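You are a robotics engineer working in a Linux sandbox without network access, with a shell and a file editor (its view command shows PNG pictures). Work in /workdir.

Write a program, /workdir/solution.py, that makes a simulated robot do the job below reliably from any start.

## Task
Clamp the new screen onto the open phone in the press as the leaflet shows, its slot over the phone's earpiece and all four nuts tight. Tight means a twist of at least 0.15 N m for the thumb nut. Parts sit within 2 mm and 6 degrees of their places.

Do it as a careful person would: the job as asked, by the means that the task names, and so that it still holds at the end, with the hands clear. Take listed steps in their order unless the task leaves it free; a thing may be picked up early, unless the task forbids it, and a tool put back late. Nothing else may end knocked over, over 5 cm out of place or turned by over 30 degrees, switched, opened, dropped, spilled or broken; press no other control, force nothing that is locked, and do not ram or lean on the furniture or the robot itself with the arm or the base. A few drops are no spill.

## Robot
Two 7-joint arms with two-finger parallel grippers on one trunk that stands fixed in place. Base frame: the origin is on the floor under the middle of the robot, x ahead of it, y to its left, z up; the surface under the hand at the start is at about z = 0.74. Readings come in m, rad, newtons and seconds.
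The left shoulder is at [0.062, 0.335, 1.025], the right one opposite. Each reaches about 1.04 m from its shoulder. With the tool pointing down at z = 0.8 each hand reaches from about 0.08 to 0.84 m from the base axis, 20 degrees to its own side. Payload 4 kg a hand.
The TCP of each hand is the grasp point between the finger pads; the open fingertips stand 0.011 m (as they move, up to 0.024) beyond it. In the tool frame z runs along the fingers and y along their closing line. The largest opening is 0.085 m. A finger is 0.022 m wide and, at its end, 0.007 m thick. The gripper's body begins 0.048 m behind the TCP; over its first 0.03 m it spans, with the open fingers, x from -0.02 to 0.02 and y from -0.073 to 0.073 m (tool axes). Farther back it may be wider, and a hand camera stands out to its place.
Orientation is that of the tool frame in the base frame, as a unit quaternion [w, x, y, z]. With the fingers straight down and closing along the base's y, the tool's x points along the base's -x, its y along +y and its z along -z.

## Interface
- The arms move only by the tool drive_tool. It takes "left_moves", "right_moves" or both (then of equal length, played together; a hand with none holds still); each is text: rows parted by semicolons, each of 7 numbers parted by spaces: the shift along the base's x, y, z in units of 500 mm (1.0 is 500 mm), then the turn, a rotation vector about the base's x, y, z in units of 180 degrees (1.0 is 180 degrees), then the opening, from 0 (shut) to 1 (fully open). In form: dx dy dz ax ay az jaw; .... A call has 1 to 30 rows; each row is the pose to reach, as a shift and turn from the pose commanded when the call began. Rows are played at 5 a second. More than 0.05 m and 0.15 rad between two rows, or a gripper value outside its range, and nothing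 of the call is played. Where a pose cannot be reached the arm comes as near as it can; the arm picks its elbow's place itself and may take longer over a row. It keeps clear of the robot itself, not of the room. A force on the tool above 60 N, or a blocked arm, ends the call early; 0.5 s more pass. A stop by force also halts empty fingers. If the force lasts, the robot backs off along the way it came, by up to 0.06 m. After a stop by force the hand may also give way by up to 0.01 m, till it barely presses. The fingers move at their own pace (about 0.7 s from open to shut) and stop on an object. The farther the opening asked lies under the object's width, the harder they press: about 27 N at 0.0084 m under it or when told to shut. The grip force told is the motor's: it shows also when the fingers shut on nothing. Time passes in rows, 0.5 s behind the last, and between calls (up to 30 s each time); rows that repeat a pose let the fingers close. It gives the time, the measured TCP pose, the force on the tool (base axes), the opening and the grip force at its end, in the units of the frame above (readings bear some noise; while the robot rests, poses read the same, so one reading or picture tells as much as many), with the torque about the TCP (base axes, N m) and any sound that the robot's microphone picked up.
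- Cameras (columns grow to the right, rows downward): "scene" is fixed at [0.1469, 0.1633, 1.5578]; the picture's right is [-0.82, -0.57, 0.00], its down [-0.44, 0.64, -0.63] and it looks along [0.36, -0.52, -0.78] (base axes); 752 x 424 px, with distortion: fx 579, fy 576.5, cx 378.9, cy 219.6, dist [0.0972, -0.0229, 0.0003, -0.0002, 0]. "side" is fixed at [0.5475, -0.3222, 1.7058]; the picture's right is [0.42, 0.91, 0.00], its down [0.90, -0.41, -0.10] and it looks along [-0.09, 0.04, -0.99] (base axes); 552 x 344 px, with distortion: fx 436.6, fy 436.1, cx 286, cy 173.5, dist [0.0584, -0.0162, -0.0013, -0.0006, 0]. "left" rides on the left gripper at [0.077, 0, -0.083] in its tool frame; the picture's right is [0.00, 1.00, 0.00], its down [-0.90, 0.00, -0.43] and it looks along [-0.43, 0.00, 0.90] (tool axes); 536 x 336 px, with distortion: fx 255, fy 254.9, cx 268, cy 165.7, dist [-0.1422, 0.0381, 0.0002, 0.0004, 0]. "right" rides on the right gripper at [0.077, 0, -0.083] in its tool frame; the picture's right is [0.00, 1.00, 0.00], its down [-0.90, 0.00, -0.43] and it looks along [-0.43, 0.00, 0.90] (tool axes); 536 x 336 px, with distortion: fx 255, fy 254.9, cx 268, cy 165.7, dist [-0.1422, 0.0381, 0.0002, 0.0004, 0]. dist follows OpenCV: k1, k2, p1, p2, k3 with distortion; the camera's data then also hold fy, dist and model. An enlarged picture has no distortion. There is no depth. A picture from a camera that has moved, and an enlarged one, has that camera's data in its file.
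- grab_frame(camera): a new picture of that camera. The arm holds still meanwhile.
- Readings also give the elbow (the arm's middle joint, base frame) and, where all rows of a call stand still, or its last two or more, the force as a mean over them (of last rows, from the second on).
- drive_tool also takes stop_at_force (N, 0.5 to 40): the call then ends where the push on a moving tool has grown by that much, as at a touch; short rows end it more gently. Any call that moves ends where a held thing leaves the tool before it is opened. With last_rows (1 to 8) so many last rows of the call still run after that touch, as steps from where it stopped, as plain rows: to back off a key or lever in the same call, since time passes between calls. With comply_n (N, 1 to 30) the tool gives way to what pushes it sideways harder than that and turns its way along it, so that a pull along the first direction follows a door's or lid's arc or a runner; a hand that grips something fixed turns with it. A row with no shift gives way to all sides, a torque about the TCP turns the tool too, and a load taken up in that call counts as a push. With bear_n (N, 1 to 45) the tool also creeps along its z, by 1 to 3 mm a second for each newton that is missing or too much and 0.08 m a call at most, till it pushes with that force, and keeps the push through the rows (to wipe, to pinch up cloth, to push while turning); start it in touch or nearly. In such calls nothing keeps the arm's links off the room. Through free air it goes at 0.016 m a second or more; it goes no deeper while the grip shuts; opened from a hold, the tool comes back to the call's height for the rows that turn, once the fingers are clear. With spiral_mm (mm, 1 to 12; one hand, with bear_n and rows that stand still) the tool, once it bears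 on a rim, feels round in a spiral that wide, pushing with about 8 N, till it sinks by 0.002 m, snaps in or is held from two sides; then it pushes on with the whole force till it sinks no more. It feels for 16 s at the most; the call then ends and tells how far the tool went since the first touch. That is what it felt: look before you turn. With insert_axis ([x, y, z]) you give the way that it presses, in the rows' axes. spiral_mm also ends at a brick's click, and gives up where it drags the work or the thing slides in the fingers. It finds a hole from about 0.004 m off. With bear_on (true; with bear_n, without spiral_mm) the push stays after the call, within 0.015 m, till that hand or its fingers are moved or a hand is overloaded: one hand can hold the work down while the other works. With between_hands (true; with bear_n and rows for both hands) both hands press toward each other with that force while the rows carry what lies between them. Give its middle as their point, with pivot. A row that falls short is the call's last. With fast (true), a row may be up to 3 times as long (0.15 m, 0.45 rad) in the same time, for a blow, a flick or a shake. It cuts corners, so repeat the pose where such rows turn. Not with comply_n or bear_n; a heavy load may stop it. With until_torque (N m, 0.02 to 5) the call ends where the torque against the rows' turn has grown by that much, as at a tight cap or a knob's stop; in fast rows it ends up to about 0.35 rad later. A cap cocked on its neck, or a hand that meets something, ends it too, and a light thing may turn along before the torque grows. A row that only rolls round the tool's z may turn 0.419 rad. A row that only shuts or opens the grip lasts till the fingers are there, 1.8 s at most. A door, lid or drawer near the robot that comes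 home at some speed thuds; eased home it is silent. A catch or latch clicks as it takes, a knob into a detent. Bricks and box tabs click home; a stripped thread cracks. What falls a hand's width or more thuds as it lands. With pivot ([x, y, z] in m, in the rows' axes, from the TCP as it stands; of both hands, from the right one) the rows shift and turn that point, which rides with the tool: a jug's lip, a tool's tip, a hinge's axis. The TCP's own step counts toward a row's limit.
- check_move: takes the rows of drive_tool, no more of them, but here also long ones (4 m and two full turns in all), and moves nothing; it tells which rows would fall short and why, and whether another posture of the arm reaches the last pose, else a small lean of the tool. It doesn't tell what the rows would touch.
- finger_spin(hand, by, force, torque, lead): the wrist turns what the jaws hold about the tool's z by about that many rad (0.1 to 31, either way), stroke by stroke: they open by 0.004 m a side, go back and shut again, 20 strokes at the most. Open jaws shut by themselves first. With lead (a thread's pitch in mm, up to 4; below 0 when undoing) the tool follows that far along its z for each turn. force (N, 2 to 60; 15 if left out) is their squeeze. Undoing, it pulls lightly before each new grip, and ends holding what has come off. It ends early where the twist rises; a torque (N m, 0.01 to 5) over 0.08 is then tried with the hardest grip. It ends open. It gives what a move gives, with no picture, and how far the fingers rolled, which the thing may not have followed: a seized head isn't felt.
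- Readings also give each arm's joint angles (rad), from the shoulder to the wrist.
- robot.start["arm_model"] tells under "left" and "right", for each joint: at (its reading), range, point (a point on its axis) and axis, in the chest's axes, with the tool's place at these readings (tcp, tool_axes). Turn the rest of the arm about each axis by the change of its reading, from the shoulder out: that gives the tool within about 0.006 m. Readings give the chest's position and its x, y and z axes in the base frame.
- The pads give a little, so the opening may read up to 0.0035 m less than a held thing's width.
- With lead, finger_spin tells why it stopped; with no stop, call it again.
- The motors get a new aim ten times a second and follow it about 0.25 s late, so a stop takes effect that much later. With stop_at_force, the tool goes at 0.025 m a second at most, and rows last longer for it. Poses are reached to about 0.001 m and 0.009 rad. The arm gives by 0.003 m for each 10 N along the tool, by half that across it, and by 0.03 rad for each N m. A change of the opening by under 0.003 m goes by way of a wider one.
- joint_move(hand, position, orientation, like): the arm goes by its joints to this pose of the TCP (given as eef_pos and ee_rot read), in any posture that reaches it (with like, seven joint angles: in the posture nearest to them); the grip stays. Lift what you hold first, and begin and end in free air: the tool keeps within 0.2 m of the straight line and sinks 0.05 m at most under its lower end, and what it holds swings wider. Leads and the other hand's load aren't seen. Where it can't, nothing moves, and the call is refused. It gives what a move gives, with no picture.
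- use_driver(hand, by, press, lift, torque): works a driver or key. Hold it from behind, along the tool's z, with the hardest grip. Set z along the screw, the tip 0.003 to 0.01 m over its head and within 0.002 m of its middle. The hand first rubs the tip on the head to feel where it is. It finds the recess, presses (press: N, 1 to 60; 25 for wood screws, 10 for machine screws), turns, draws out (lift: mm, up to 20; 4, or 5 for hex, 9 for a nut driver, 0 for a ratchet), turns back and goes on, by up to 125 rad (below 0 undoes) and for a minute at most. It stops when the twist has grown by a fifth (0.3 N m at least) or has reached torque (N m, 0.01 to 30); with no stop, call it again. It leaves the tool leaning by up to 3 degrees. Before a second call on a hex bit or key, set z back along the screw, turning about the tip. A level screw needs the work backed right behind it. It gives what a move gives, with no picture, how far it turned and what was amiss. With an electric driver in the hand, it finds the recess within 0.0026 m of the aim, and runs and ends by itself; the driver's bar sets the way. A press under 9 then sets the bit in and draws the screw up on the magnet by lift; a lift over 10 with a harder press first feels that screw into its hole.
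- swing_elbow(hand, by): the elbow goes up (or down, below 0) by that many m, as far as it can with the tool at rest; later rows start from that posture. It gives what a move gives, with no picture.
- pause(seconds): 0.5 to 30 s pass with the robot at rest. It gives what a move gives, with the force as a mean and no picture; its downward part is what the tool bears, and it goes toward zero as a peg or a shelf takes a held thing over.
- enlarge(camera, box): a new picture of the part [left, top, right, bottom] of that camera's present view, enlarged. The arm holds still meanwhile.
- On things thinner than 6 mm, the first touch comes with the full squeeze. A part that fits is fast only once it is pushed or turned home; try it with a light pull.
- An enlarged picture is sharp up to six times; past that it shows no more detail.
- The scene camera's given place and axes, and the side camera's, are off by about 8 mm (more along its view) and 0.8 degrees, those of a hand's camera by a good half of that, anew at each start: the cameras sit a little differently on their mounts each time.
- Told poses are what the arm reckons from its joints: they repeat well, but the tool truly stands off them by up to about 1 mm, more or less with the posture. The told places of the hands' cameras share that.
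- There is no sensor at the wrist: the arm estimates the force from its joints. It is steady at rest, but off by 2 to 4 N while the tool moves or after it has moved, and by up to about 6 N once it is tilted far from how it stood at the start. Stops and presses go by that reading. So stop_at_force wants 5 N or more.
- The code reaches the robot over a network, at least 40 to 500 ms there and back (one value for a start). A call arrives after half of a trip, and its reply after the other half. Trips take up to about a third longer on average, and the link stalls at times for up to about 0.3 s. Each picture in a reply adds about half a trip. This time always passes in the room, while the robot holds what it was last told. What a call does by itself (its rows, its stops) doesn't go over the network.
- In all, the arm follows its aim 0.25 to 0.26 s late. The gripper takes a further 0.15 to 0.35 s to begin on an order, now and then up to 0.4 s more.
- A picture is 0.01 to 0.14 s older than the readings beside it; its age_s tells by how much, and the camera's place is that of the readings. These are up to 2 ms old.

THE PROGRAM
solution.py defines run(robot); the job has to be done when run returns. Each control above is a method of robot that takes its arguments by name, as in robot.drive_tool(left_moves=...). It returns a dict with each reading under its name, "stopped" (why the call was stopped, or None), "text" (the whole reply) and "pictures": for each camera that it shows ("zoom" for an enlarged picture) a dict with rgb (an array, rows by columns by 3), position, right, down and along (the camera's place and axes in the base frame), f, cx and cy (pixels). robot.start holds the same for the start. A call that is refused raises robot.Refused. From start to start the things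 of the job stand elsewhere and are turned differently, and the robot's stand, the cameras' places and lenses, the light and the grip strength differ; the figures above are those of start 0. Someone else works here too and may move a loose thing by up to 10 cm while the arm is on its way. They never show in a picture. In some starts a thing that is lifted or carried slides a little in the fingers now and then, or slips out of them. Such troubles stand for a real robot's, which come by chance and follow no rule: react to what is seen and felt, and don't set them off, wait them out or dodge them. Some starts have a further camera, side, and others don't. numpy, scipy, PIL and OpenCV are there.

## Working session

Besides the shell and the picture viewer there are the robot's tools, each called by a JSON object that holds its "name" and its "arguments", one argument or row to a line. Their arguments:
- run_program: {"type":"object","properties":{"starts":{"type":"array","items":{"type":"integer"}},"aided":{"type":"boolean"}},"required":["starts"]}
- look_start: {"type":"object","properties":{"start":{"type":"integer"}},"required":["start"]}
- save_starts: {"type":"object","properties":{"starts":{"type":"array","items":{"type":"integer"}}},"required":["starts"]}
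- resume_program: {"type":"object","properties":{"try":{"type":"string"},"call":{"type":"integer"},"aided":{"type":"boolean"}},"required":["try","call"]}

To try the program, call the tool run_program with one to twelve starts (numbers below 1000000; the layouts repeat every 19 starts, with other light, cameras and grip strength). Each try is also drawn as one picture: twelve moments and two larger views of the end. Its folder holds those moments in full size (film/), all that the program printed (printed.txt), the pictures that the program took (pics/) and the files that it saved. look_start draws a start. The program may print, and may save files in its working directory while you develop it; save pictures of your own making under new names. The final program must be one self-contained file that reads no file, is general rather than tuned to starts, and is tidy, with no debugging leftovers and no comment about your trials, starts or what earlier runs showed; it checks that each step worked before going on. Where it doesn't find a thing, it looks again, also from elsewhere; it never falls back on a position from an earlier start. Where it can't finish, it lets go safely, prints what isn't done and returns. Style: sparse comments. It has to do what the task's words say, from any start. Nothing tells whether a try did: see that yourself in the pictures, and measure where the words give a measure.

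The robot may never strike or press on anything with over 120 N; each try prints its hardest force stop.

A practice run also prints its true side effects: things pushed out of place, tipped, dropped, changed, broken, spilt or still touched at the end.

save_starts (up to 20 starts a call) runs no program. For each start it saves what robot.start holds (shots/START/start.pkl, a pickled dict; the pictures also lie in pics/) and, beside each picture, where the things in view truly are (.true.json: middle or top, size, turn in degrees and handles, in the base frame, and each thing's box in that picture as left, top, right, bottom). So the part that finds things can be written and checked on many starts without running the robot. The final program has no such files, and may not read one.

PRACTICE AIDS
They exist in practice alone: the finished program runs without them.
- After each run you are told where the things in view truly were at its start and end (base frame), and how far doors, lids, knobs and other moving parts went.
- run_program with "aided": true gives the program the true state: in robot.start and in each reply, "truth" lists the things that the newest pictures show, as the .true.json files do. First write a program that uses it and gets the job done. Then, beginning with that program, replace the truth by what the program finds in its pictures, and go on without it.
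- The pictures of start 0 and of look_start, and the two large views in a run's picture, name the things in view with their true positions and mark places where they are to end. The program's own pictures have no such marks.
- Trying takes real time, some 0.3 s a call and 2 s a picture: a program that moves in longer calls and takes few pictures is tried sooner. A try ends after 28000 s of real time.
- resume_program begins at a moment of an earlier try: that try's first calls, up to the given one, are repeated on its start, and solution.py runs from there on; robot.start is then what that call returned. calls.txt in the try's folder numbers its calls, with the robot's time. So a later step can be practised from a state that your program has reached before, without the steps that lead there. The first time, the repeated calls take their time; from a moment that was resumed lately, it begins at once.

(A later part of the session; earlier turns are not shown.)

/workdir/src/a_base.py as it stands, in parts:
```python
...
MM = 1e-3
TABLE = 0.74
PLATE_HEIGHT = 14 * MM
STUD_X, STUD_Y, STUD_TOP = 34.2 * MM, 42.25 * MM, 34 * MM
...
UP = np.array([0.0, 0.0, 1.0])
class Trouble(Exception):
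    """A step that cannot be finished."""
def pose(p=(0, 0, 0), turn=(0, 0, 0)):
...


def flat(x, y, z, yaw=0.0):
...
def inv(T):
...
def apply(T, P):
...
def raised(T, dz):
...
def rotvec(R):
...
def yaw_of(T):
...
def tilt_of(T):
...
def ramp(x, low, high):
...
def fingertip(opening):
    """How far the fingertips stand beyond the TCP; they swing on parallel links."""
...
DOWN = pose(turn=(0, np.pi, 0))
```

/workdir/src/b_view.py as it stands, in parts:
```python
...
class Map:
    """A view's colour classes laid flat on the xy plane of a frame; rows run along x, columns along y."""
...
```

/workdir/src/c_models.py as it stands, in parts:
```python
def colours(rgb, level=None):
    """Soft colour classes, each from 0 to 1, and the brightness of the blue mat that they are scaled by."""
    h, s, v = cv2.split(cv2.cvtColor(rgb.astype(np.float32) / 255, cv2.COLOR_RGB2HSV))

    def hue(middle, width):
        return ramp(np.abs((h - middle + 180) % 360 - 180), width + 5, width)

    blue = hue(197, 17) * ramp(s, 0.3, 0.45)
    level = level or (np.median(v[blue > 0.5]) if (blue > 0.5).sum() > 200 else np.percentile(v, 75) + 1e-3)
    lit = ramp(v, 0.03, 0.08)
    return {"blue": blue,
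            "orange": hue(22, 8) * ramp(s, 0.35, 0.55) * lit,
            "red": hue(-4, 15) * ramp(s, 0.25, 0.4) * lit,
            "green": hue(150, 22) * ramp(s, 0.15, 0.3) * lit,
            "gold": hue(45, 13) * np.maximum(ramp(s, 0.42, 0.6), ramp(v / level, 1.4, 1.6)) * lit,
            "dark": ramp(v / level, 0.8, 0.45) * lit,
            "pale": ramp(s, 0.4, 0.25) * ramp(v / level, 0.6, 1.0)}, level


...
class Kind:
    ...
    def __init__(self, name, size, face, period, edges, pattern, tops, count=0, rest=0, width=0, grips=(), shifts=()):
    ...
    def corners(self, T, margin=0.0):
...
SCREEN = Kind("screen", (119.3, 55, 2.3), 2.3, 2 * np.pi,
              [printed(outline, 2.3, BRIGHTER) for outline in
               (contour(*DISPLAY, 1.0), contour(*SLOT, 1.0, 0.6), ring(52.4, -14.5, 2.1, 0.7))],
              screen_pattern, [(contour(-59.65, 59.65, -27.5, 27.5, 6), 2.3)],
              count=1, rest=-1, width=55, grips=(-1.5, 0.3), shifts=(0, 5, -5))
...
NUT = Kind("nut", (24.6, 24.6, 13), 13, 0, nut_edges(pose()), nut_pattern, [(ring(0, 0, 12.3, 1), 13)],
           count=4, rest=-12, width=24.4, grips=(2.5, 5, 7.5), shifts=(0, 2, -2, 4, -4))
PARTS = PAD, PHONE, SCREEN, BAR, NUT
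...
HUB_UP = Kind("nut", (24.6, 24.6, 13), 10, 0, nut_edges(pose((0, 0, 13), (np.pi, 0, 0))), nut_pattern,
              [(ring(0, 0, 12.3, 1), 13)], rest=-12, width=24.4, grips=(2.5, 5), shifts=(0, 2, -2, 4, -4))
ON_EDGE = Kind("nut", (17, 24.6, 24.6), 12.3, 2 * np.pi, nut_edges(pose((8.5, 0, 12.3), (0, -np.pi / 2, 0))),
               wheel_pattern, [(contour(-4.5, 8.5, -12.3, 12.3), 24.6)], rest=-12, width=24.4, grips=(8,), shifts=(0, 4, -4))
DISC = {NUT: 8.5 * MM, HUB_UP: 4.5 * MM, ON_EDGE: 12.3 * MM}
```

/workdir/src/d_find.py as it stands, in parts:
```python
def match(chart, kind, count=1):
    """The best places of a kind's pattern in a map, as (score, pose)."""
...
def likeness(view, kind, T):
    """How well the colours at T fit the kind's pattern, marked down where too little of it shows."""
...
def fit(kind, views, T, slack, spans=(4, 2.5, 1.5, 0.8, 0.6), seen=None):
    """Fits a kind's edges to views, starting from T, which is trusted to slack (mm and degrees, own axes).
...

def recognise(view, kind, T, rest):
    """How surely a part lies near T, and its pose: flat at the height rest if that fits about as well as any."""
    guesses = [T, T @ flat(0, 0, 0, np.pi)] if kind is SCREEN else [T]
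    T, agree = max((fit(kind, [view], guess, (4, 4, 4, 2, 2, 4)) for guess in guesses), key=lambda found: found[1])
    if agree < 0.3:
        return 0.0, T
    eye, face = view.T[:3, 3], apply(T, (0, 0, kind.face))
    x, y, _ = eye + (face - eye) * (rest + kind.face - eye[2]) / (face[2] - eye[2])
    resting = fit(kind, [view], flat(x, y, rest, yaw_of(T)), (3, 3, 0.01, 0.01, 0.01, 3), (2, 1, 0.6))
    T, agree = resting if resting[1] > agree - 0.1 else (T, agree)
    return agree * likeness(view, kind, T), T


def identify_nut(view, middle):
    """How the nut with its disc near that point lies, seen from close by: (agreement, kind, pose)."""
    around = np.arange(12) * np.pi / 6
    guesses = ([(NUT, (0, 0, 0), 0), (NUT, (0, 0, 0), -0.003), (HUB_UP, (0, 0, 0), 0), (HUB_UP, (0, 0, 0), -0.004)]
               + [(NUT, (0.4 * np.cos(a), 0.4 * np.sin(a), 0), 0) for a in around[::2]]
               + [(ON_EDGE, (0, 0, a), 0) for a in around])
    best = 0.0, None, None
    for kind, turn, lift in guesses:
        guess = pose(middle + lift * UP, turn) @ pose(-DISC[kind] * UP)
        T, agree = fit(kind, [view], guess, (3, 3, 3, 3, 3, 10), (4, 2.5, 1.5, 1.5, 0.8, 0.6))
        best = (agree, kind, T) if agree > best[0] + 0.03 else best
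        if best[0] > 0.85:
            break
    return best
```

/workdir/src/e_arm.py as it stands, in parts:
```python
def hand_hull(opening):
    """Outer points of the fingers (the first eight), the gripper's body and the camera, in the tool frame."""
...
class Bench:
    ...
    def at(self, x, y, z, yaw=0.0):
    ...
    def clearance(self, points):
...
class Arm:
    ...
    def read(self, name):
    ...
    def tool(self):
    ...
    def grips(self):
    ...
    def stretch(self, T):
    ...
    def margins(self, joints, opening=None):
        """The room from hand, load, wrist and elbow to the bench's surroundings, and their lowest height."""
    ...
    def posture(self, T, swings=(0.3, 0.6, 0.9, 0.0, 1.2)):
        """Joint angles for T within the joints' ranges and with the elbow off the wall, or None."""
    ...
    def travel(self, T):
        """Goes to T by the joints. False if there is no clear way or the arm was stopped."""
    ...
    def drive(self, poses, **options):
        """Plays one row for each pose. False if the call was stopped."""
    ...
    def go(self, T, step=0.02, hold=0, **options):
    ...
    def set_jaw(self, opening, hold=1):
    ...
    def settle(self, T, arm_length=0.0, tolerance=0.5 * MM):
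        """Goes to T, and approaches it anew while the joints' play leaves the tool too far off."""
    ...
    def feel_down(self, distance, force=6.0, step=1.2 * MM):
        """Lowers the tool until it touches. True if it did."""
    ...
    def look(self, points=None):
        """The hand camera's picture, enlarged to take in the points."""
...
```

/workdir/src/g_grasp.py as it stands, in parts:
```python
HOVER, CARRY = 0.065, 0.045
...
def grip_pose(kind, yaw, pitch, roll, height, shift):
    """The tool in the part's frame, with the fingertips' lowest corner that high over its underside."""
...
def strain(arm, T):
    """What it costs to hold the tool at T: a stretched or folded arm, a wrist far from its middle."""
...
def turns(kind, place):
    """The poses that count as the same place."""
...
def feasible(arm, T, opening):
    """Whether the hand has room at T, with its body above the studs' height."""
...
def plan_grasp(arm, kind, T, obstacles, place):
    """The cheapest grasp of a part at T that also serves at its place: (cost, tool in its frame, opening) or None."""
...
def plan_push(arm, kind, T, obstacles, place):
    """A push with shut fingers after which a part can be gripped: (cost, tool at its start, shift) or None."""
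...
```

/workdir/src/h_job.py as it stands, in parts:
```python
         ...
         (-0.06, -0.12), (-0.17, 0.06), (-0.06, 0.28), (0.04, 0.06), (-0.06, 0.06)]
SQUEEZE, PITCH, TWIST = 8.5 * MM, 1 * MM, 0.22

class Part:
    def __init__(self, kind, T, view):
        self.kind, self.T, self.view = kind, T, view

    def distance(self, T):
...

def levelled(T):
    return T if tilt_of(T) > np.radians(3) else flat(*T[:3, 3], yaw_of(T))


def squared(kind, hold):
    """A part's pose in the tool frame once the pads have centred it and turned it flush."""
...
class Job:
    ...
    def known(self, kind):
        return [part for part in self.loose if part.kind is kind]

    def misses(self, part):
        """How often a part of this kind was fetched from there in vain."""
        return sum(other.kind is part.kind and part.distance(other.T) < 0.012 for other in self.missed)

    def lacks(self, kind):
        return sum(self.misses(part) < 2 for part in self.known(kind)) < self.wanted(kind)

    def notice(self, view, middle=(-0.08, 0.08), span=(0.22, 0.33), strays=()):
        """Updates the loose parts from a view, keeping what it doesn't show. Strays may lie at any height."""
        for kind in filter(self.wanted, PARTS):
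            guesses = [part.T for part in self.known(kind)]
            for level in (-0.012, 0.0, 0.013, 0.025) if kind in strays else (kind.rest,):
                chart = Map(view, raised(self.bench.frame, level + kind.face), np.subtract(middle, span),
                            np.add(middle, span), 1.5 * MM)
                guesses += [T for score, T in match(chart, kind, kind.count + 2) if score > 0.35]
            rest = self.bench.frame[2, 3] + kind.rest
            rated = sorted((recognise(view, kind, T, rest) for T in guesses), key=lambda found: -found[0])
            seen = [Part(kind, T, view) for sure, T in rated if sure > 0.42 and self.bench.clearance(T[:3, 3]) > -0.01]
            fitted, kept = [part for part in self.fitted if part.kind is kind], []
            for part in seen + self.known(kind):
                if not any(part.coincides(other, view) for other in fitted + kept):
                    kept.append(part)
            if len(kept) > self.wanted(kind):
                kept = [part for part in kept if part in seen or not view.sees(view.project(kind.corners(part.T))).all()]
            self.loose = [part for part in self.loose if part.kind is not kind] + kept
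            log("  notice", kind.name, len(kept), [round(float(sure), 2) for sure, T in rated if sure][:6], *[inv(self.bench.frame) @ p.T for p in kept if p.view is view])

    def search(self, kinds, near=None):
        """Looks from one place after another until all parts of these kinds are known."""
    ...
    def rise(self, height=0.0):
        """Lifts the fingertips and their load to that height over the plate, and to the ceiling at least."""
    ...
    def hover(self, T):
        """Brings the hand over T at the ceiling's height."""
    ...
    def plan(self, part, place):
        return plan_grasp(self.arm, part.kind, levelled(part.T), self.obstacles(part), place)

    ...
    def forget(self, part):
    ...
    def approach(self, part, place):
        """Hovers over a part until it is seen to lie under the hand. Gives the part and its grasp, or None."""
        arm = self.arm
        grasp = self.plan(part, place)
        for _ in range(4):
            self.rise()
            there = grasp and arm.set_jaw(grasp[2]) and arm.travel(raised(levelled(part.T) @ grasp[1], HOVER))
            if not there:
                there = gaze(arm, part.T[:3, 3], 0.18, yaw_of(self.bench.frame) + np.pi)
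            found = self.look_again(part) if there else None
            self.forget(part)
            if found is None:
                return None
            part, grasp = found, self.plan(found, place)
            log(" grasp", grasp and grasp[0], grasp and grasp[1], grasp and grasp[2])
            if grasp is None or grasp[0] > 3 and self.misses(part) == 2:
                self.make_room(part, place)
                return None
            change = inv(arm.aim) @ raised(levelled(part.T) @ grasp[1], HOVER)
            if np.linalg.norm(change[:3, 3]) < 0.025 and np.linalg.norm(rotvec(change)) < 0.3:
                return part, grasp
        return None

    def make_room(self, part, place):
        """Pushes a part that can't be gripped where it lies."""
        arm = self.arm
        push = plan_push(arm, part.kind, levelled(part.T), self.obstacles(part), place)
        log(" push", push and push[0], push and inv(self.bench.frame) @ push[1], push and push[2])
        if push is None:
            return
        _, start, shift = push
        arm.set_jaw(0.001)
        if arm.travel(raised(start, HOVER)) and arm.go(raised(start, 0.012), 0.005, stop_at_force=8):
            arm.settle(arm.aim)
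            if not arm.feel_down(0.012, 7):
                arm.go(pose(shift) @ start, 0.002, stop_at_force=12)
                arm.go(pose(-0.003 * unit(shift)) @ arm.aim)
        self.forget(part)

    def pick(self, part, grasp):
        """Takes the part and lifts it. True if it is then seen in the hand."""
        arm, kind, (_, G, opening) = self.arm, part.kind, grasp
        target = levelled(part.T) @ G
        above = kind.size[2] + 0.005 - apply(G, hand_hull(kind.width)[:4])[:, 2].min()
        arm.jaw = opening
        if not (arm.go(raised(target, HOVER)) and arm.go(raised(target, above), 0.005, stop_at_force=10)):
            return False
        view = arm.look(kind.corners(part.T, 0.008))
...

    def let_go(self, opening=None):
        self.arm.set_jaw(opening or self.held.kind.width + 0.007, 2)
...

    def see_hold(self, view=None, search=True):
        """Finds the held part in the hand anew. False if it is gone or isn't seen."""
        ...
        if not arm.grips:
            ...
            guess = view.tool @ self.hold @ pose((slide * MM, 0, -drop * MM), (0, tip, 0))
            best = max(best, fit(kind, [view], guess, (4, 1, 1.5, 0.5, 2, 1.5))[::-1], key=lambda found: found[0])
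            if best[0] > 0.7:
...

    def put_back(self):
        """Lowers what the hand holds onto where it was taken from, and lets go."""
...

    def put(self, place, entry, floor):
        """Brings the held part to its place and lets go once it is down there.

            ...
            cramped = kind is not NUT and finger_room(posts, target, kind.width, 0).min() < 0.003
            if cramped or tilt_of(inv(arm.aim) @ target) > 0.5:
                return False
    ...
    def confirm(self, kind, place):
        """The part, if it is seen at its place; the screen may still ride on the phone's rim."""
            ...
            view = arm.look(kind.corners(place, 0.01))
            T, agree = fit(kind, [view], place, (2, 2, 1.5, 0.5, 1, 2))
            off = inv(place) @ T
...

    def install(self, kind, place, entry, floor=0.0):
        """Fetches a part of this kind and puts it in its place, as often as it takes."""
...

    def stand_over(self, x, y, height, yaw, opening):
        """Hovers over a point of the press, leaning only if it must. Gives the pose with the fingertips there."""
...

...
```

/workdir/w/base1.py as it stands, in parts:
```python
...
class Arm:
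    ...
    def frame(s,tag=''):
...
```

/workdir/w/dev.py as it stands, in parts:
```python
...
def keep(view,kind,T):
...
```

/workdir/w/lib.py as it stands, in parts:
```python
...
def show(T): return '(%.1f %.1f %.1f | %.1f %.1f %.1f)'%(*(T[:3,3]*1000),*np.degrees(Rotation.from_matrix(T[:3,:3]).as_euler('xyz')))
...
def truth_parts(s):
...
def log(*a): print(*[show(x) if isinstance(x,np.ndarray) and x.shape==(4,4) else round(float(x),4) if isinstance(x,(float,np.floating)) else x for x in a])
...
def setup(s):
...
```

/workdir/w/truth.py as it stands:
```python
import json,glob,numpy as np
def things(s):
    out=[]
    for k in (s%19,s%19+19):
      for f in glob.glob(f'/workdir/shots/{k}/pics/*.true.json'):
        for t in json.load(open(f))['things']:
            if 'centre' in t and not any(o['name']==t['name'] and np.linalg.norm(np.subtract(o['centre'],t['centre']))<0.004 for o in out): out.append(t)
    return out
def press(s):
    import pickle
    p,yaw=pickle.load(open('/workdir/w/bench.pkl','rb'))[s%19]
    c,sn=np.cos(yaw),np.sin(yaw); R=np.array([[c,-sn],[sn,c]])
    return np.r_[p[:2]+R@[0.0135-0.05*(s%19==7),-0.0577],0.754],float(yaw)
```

```bash
cd /workdir && python3 - <<'E'
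def sub(p,*pairs):
    s=open(p).read()
    for a,b in pairs:
        assert s.count(a)==1,(p,a,s.count(a))
        s=s.replace(a,b)
    open(p,'w').write(s)
sub('src/c_models.py',
('''            "gold": hue(45, 13) * np.maximum(ramp(s, 0.42, 0.6), ramp(v / level, 1.4, 1.6)) * lit,''','''            "gold": np.maximum(hue(45, 13) * np.maximum(ramp(s, 0.42, 0.6), ramp(v / level, 1.4, 1.6)) * lit, glare),'''),
('''    lit = ramp(v, 0.03, 0.08)
''','''    lit, glare = ramp(v, 0.03, 0.08), ramp(v / level, 1.55, 1.75) * ramp(s, 0.45, 0.3)
'''))
s=open('src/d_find.py').read()
i,j=s.index('def recognise('),s.index('def identify_nut(')
s=s[:i]+'''def refit(kind, view, T, slack):
    """A fit from a good guess, which looks wider only if the nearest edges don't agree."""
    near = fit(kind, [view], T, slack, (1.5, 1.5, 0.8, 0.6))
    return near if near[1] > 0.85 else max(near, fit(kind, [view], T, slack), key=lambda found: found[1])


def levelled(kind, T):
    """T without a tilt that is too small to be real; a nut always counts as lying level."""
    if kind not in DISC and tilt_of(T) > np.radians(3):
        return T
    middle = DISC.get(kind, 0) * UP
    return flat(*apply(T, middle) - middle, yaw_of(T))


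def recognise(view, kind, T, plate, expected):
    """How surely a part lies near T, and its pose: at its usual height if that fits about as well as any."""
    count = 2 if kind is SCREEN else 12 if kind is ON_EDGE else 1
    guesses = [T @ flat(0, 0, 0, 2 * np.pi * k / count) for k in range(count)]
    T, agree = max((fit(kind, [view], guess, (4, 4, 4, 2, 2, 4)) for guess in guesses), key=lambda found: found[1])
    if agree < 0.3:
        return 0.0, T
    eye, face, rest = view.T[:3, 3], apply(T, (0, 0, kind.face)), plate + kind.rest
    x, y, _ = eye + (face - eye) * (rest + kind.face - eye[2]) / (face[2] - eye[2])
    resting = fit(kind, [view], flat(x, y, rest, yaw_of(T)), (3, 3, 0.01, 0.01, 0.01, 3), (2, 1, 0.6))
    if resting[1] > agree - 0.1 or T[2, 3] < plate - PLATE_HEIGHT - 0.002:
        T, agree = resting[0], max(agree, resting[1])
    return agree * max(likeness(view, kind, T), 0.6 * (expected and agree > 0.75)), levelled(kind, T)


'''+s[j:]
open('src/d_find.py','w').write(s)

open('src/g_grasp.py','a').write('''

def plan_tip(arm, kind, T, obstacles):
    """Tool poses that swing a fallen nut a quarter turn toward upright, and its pose after that; or None."""
    disc, hull = DISC[kind], hand_hull(kind.width + 0.008)
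    hull = np.vstack([hull, (hull + hull[:4].mean(0)) / 2])
    ways = [(np.pi, -1), (0, 1)] if kind is ON_EDGE else itertools.product(np.arange(12) * np.pi / 6, (-1, 1))
    options = []
    for yaw, sense in ways:
        middle, pitches = T @ flat(0, 0, disc, yaw), np.radians(4 + sense * np.linspace(-45, 45, 16))
        slope = abs(pitches[0])
        # The pads take the disc near their lowest corner, which just clears the mat.
        offset = np.sign(pitches[0]) * (0.011 - (disc - 0.0005 - 0.002 * np.cos(slope)) / np.sin(slope))
        grip = DOWN @ pose((offset, 0, 0.002 - fingertip(kind.width)))
        poses = [raised(middle @ pose(turn=(0, pitch, 0)) @ grip, (i > 0) * (0.02 - disc)) for i, pitch in enumerate(pitches)]
        points = np.vstack([apply(P, hull) for P in poses[::5]])
        x, y, z = apply(inv(arm.bench.frame), points).T
        low = z < STUD_TOP + 0.012
        room = np.linalg.norm(points[low, None, :2] - obstacles[::4, :2], axis=2).min()
        if room > 0.015 and -0.07 < y[low].min() and y[low].max() < arm.bench.left + 0.02:
            after = middle @ flat(0, 0, -disc, np.pi * (sense < 0))
            options.append((max(strain(arm, P) for P in poses[::5]), poses, after))
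    for cost, poses, after in sorted(options, key=lambda option: option[0]):
        postures = (arm.posture(P, (0.3, 0.6)) for P in [raised(poses[0], HOVER)] + poses[::5])
        if cost < np.inf and all(q is not None and arm.margins(q, kind.width + 0.008)[0] > 0.01 for q in postures):
            return poses, after
    return None
''')

p='src/h_job.py'
sub(p,
('''    def __init__(self, kind, T, view):
        self.kind, self.T, self.view = kind, T, view
''','''    def __init__(self, kind, T, view=None, askew=False):
        self.kind, self.T, self.view, self.askew = kind, T, view, askew
'''),
('''def levelled(T):
    return T if tilt_of(T) > np.radians(3) else flat(*T[:3, 3], yaw_of(T))


''',''),
("if part.kind is kind]\n\n    def misses","if part.kind.name == kind.name]\n\n    def misses"),
("sum(other.kind is part.kind and","sum(other.kind.name == part.kind.name and"),
('''            guesses = [part.T for part in self.known(kind)]
            for level in (-0.012, 0.0, 0.013, 0.025) if kind in strays else (kind.rest,):
                chart = Map(view, raised(self.bench.frame, level + kind.face), np.subtract(middle, span),
                            np.add(middle, span), 1.5 * MM)
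                guesses += [T for score, T in match(chart, kind, kind.count + 2) if score > 0.35]
            rest = self.bench.frame[2, 3] + kind.rest
            rated = sorted((recognise(view, kind, T, rest) for T in guesses), key=lambda found: -found[0])
            seen = [Part(kind, T, view) for sure, T in rated if sure > 0.42 and self.bench.clearance(T[:3, 3]) > -0.01]
''','''            guesses = [(part.kind, part.T, True) for part in self.known(kind)]
            layers = [(kind, level) for level in ((-0.012, 0.0, 0.013, 0.025) if kind in strays else (kind.rest,))]
            for form, level in layers + [(ON_EDGE, ON_EDGE.rest)] * (kind is NUT and kind in strays):
                chart = Map(view, raised(self.bench.frame, level + form.face), np.subtract(middle, span),
                            np.add(middle, span), 1.5 * MM)
                guesses += [(form, T, False) for score, T in match(chart, form, kind.count + 2) if score > 0.35]
            rated = [(*recognise(view, form, T, self.bench.frame[2, 3], expected), form) for form, T, expected in guesses]
            seen = [Part(form, T, view) for sure, T, form in sorted(rated, key=lambda found: -found[0])
                    if sure > 0.42 and self.bench.clearance(T[:3, 3]) > -0.01]
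'''),
("if part.kind is not kind] + kept","if part.kind.name != kind.name] + kept"),
('''[round(float(sure), 2) for sure, T in rated if sure][:6], *[inv(self.bench.frame) @ p.T for p in kept if p.view is view])''',
 '''sorted([round(float(r[0]), 2) for r in rated if r[0]])[::-1][:6], *[("EDGE" if p.kind is ON_EDGE else "HUB" if p.kind is HUB_UP else "") + show(inv(self.bench.frame) @ p.T) for p in kept if p.view is view])'''),
('''        return plan_grasp(self.arm, part.kind, levelled(part.T), self.obstacles(part), place)''',
 '''        return plan_grasp(self.arm, part.kind, part.T, self.obstacles(part), part.T if part.kind is ON_EDGE else place)'''),
("arm.travel(raised(levelled(part.T) @ grasp[1], HOVER))","arm.travel(raised(part.T @ grasp[1], HOVER))"),
("raised(levelled(part.T) @ grasp[1], HOVER)\n","raised(part.T @ grasp[1], HOVER)\n"),
("plan_push(arm, part.kind, levelled(part.T),","plan_push(arm, part.kind, part.T,"),
("max(best, fit(kind, [view], guess, (4, 1, 1.5, 0.5, 2, 1.5))[::-1],","max(best, refit(kind, view, guess, (4, 1, 1.5, 0.5, 2, 1.5))[::-1],"),
("T, agree = fit(kind, [view], place, (2, 2, 1.5, 0.5, 1, 2))","T, agree = refit(kind, view, place, (2, 2, 1.5, 0.5, 1, 2))"),
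("tilt_of(inv(arm.aim) @ target) > 0.5","tilt_of(inv(arm.aim) @ target) > 0.35"),
)
s=open(p).read()
i,j=s.index('    def pick('),s.index('    def let_go(')
s=s[:i]+'''    def inspect(self, part, grasp):
        """Lowers the open fingers to just above a part and looks. Gives the part as seen from there, or None."""
        arm, kind, (_, G, opening) = self.arm, part.kind, grasp
        target = part.T @ G
        above = kind.size[2] + 0.005 - apply(G, hand_hull(kind.width)[:4])[:, 2].min()
        arm.jaw = opening
        if not (arm.go(raised(target, HOVER)) and arm.go(raised(target, above), 0.005, stop_at_force=10)):
            return None
        view = arm.look(kind.corners(part.T, 0.008))
        self.forget(part)
        if kind in DISC:
            agree, kind, T = identify_nut(view, apply(part.T, DISC[kind] * UP))
        else:
            T, agree = refit(kind, view, part.T, (3, 3, 2, 1, 1, 3))
        log(" low look", agree, T is not None and inv(self.bench.frame) @ T, "EDGE" if kind is ON_EDGE else "HUB" if kind is HUB_UP else "")
        keep(view, kind or NUT, T if kind else part.T)
        if agree < 0.5:
            return None
        seen = Part(kind, levelled(kind, T), view, kind in DISC and tilt_of(T) > 0.12)
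        if not kind.period:
            seen.T = flat(*seen.T[:3, 3], yaw_of(part.T))
        return seen

    def pick(self, part, grasp):
        """Takes the part under the fingers and lifts it. True if it is then seen in the hand."""
        arm, kind, (_, G, opening) = self.arm, part.kind, grasp
        above = kind.size[2] + 0.003 - apply(G, hand_hull(kind.width)[:4])[:, 2].min()
        arm.settle(raised(part.T @ G, above), 0.02)
        if arm.feel_down(above, 7):
            log(" touched", arm.tips - part.T[2, 3])
            if arm.tips > part.T[2, 3] + max(0.75 * kind.size[2] - 0.001, 0.001):
                return False
            arm.go(raised(arm.aim, fingertip(kind.width) - fingertip(opening) + 0.0003))
        arm.set_jaw(kind.width - SQUEEZE, 2)
        log(" closed", arm.opening, arm.read("grasp_force"), inv(arm.tool) @ part.T)
        self.held, self.hold = part, squared(kind, inv(arm.tool) @ part.T)
        if abs(arm.opening - kind.width + 0.001) > 0.0035 or not (self.see_hold(search=False) or kind in DISC):
            self.let_go(opening)
            return False
        arm.load = kind.corners(self.hold)
        start, height = arm.aim, max(0.012, self.bench.frame[2, 3] + self.ceiling - arm.lowest)
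        arm.drive([raised(start, up) for up in np.r_[np.arange(0.002, 0.011, 0.002), np.linspace(0.01, height, 8)[1:]]])
        return self.see_hold()

    def tip(self, nut):
        """Swings a fallen nut a quarter turn toward upright. False if there is no room for that where it lies."""
        arm = self.arm
        plan = plan_tip(arm, nut.kind, nut.T, self.obstacles())
        log(" tip", plan and inv(self.bench.frame) @ plan[0][0], plan and inv(self.bench.frame) @ plan[0][-1])
        if plan is None:
            return False
        poses, after = plan
        self.rise(0.055)
        arm.set_jaw(NUT.width + 0.008)
        if arm.travel(raised(poses[0], HOVER)) and arm.go(raised(poses[0], 0.006), 0.005, stop_at_force=10):
            arm.settle(arm.aim)
            if arm.feel_down(0.006, 7):
                arm.go(raised(arm.aim, 0.001))
            arm.set_jaw(NUT.width - SQUEEZE, 2)
            log(" tip grip", arm.opening, arm.read("grasp_force"), inv(poses[0]) @ arm.tool)
            if arm.drive([raised(arm.aim, 0.004), raised(arm.aim, 0.008)] + poses[1:]):
                arm.feel_down(0.021 - DISC[NUT], 6)
                arm.go(raised(arm.aim, 0.0003))
                nut = Part(ON_EDGE if nut.kind is HUB_UP else NUT, after)
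            log(" tip end", arm.reply["stopped"], arm.opening, inv(poses[-1]) @ arm.tool, arm.read("joint angles"))
            arm.set_jaw(NUT.width + 0.008, 2)
        self.loose.append(nut)
        return True

'''+s[j:]
i,j=s.index('    def put_back('),s.index('    def put(')
s=s[:i]+'''    def free_spot(self):
        """A place on the mat for the nut in the hand, with room to turn it over if it needs that; or None."""
        arm, kind, obstacles = self.arm, self.held.kind, self.obstacles()
        spots = [self.bench.at(x, y, kind.rest) for x, y in SPOTS]
        spots = [T for T in spots if np.linalg.norm(obstacles[:, :2] - T[:2, 3], axis=1).min() > 0.032]
        for spot in sorted(spots, key=lambda T: abs(arm.stretch(T @ DOWN) - 0.5)):
            for T in sorted(turns(NUT, spot), key=lambda T: strain(arm, T @ inv(self.hold)))[:12 if kind is ON_EDGE else 2]:
                if feasible(arm, T @ inv(self.hold), arm.opening) and (kind is NUT or plan_tip(arm, kind, T, obstacles)):
                    return T
        return None

    def put_back(self):
        """Sets down what the hand holds: a nut on a free spot, anything else where it was taken from."""
        arm, part = self.arm, self.held
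        if arm.grips:
            spot = self.free_spot() if part.kind in DISC else None
            log(" spot", spot is not None and inv(self.bench.frame) @ spot)
            part = Part(part.kind, part.T if spot is None else spot)
            level = part.T @ inv(self.hold)
            self.hover(level if feasible(arm, level, arm.opening) else pose(level[:3, 3], rotvec(arm.aim)))
        if arm.grips:
            arm.feel_down(arm.lowest - TABLE + 0.004, 7, 0.003)
            self.loose.append(part)
        self.let_go()

'''+s[j:]
i,j=s.index('    def install('),s.index('    def stand_over(')
s=s[:i]+'''    def fetch(self, part, place):
        """One go at a part. True if it is then in the hand, fit to be put in its place."""
        part, grasp = self.approach(part, place) or (None, None)
        seen = part and self.inspect(part, grasp)
        if not seen or seen.kind in (HUB_UP, ON_EDGE) and self.tip(seen):
            return False
        if part.distance(seen.T) > 0.004 or (seen.kind is ON_EDGE) != (part.kind is ON_EDGE):
            self.loose.append(seen)
            return False
        return self.pick(seen, grasp) and seen.kind in PARTS and not seen.askew

    def install(self, kind, place, entry, floor=0.0):
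        """Fetches a part of this kind and puts it in its place, as often as it takes."""
        last = None
        for _ in range(14):
            log("install", kind.name, self.arm.reply["t"])
            if last is not None or not self.known(kind):
                self.search([kind], last)
            if not self.known(kind):
                raise Trouble("the %s is nowhere to be seen" % kind.name)
            part = min(self.known(kind), key=lambda p: (self.misses(p) // 3, self.bench.height(p.T) < kind.rest + 0.008,
                                                        p.kind is kind, (self.plan(p, place) or [np.inf])[0]))
            placed = self.fetch(part, place) and self.put(place, entry, floor)
            let_go = placed or self.held is not None and not self.arm.grips
            last = self.arm.tool[:3, 3] * (1, 1, 0) + TABLE * UP if let_go else part.T[:3, 3]
            if not let_go:
                self.missed.append(part)
            if self.held is not None:
                self.put_back()
            part = let_go and self.confirm(kind, place)
            if part:
                self.fitted.append(part)
                return part
            self.rise(0.055)
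        raise Trouble("the %s could not be put in its place" % kind.name)

'''+s[j:]
s=s.replace("self.misses(part) < 2 for","self.misses(part) < 3 for")
s=s.replace('''SQUEEZE, PITCH, TWIST''','''SPOTS = [(x, y) for x in (-0.16, -0.12, -0.07, -0.02, 0.03) for y in (0, 0.05, 0.11, 0.15, 0.19, 0.22)
         if x < -0.1 or y > 0.1]
SQUEEZE, PITCH, TWIST''')
open(p,'w').write(s)
E
cat > w/t13.py <<'E'
exec(open('/workdir/w/lib.py').read())
for s in range(19):
    arm,b=setup(s); job=Job(arm,b); out=[]
    job.loose=[Part(k,T) for k,T in truth_parts(s) if k is NUT][1:]
    for kind in (HUB_UP,ON_EDGE):
        t=time.time(); job.held=Part(kind,b.frame); job.hold=inv(grip_pose(kind,0,0,0,kind.grips[0],0)); spot=job.free_spot()
        if spot is None: out.append('None %.1f'%(time.time()-t)); continue
        poses,after=plan_tip(arm,kind,spot,job.obstacles())
        lo=[(apply(P,hand_hull(0.0244))[:,2]-spot[2,3])*1000 for P in (poses[0],poses[-1])]
        out.append('%s tips %.1f %.1f body %.0f %.0f next %s %.1fs'%(show(inv(b.frame)@spot).split('|')[0],lo[0][:4].min(),lo[1][:4].min(),lo[0][8:].min(),lo[1][8:].min(),kind is ON_EDGE or plan_tip(arm,ON_EDGE,after,job.obstacles()) is not None,time.time()-t))
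    print(s,*out)
E
python3 w/t13.py
```

```text
0 (-120.0 110.0 -12.0  tips 0.5 4.9 body 16 33 next True 1.0s (-120.0 190.0 -12.0  tips 0.5 13.9 body 16 42 next True 0.4s
1 None 1.5 (-120.0 220.0 -12.0  tips 0.5 13.9 body 16 42 next True 0.2s
2 None 1.5 (30.0 150.0 -12.0  tips 0.5 13.9 body 16 42 next True 0.4s
3 (-120.0 150.0 -12.0  tips 0.5 4.9 body 16 33 next True 1.6s (-120.0 150.0 -12.0  tips 0.5 13.2 body 29 29 next True 1.4s
4 (-160.0 110.0 -12.0  tips 0.5 6.4 body 29 22 next False 0.2s (-160.0 110.0 -12.0  tips 0.5 13.9 body 16 42 next True 0.2s
5 (-160.0 150.0 -12.0  tips 0.5 6.4 body 29 22 next False 0.3s (-120.0 150.0 -12.0  tips 0.5 13.2 body 29 29 next True 0.7s
6 (-160.0 150.0 -12.0  tips 0.5 6.4 body 29 22 next True 0.2s (-160.0 150.0 -12.0  tips 0.5 13.9 body 16 42 next True 0.1s
7 (-120.0 150.0 -12.0  tips 0.5 6.4 body 29 22 next True 0.3s (-120.0 150.0 -12.0  tips 0.5 13.2 body 29 29 next True 0.3s
8 None 1.6 (-70.0 220.0 -12.0  tips 0.5 13.9 body 16 42 next True 0.6s
9 None 1.9 None 1.9
10 (-70.0 190.0 -12.0  tips 0.5 6.4 body 29 22 next True 0.2s (-70.0 190.0 -12.0  tips 0.5 13.9 body 16 42 next True 0.1s
11 (-70.0 150.0 -12.0  tips 0.5 6.4 body 29 22 next True 0.2s (-70.0 150.0 -12.0  tips 0.5 13.2 body 29 29 next True 0.2s
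12 (-70.0 190.0 -12.0  tips 0.5 6.4 body 29 22 next True 0.6s (-20.0 190.0 -12.0  tips 0.5 13.2 body 29 29 next True 0.3s
13 (-160.0 150.0 -12.0  tips 0.5 4.9 body 16 33 next False 1.8s (-120.0 150.0 -12.0  tips 0.5 13.2 body 29 29 next True 1.3s
14 None 1.2 None 1.6
15 (-160.0 110.0 -12.0  tips 0.5 6.4 body 29 22 next True 0.3s (-160.0 110.0 -12.0  tips 0.5 13.2 body 29 29 next True 0.3s
16 (-160.0 150.0 -12.0  tips 0.5 6.4 body 29 22 next True 1.3s (-160.0 150.0 -12.0  tips 0.5 13.2 body 29 29 next True 1.5s
17 (-160.0 110.0 -12.0  tips 0.5 6.4 body 29 22 next True 0.3s (-160.0 110.0 -12.0  tips 0.5 13.2 body 29 29 next True 0.3s
18 None 1.6 None 1.3
```

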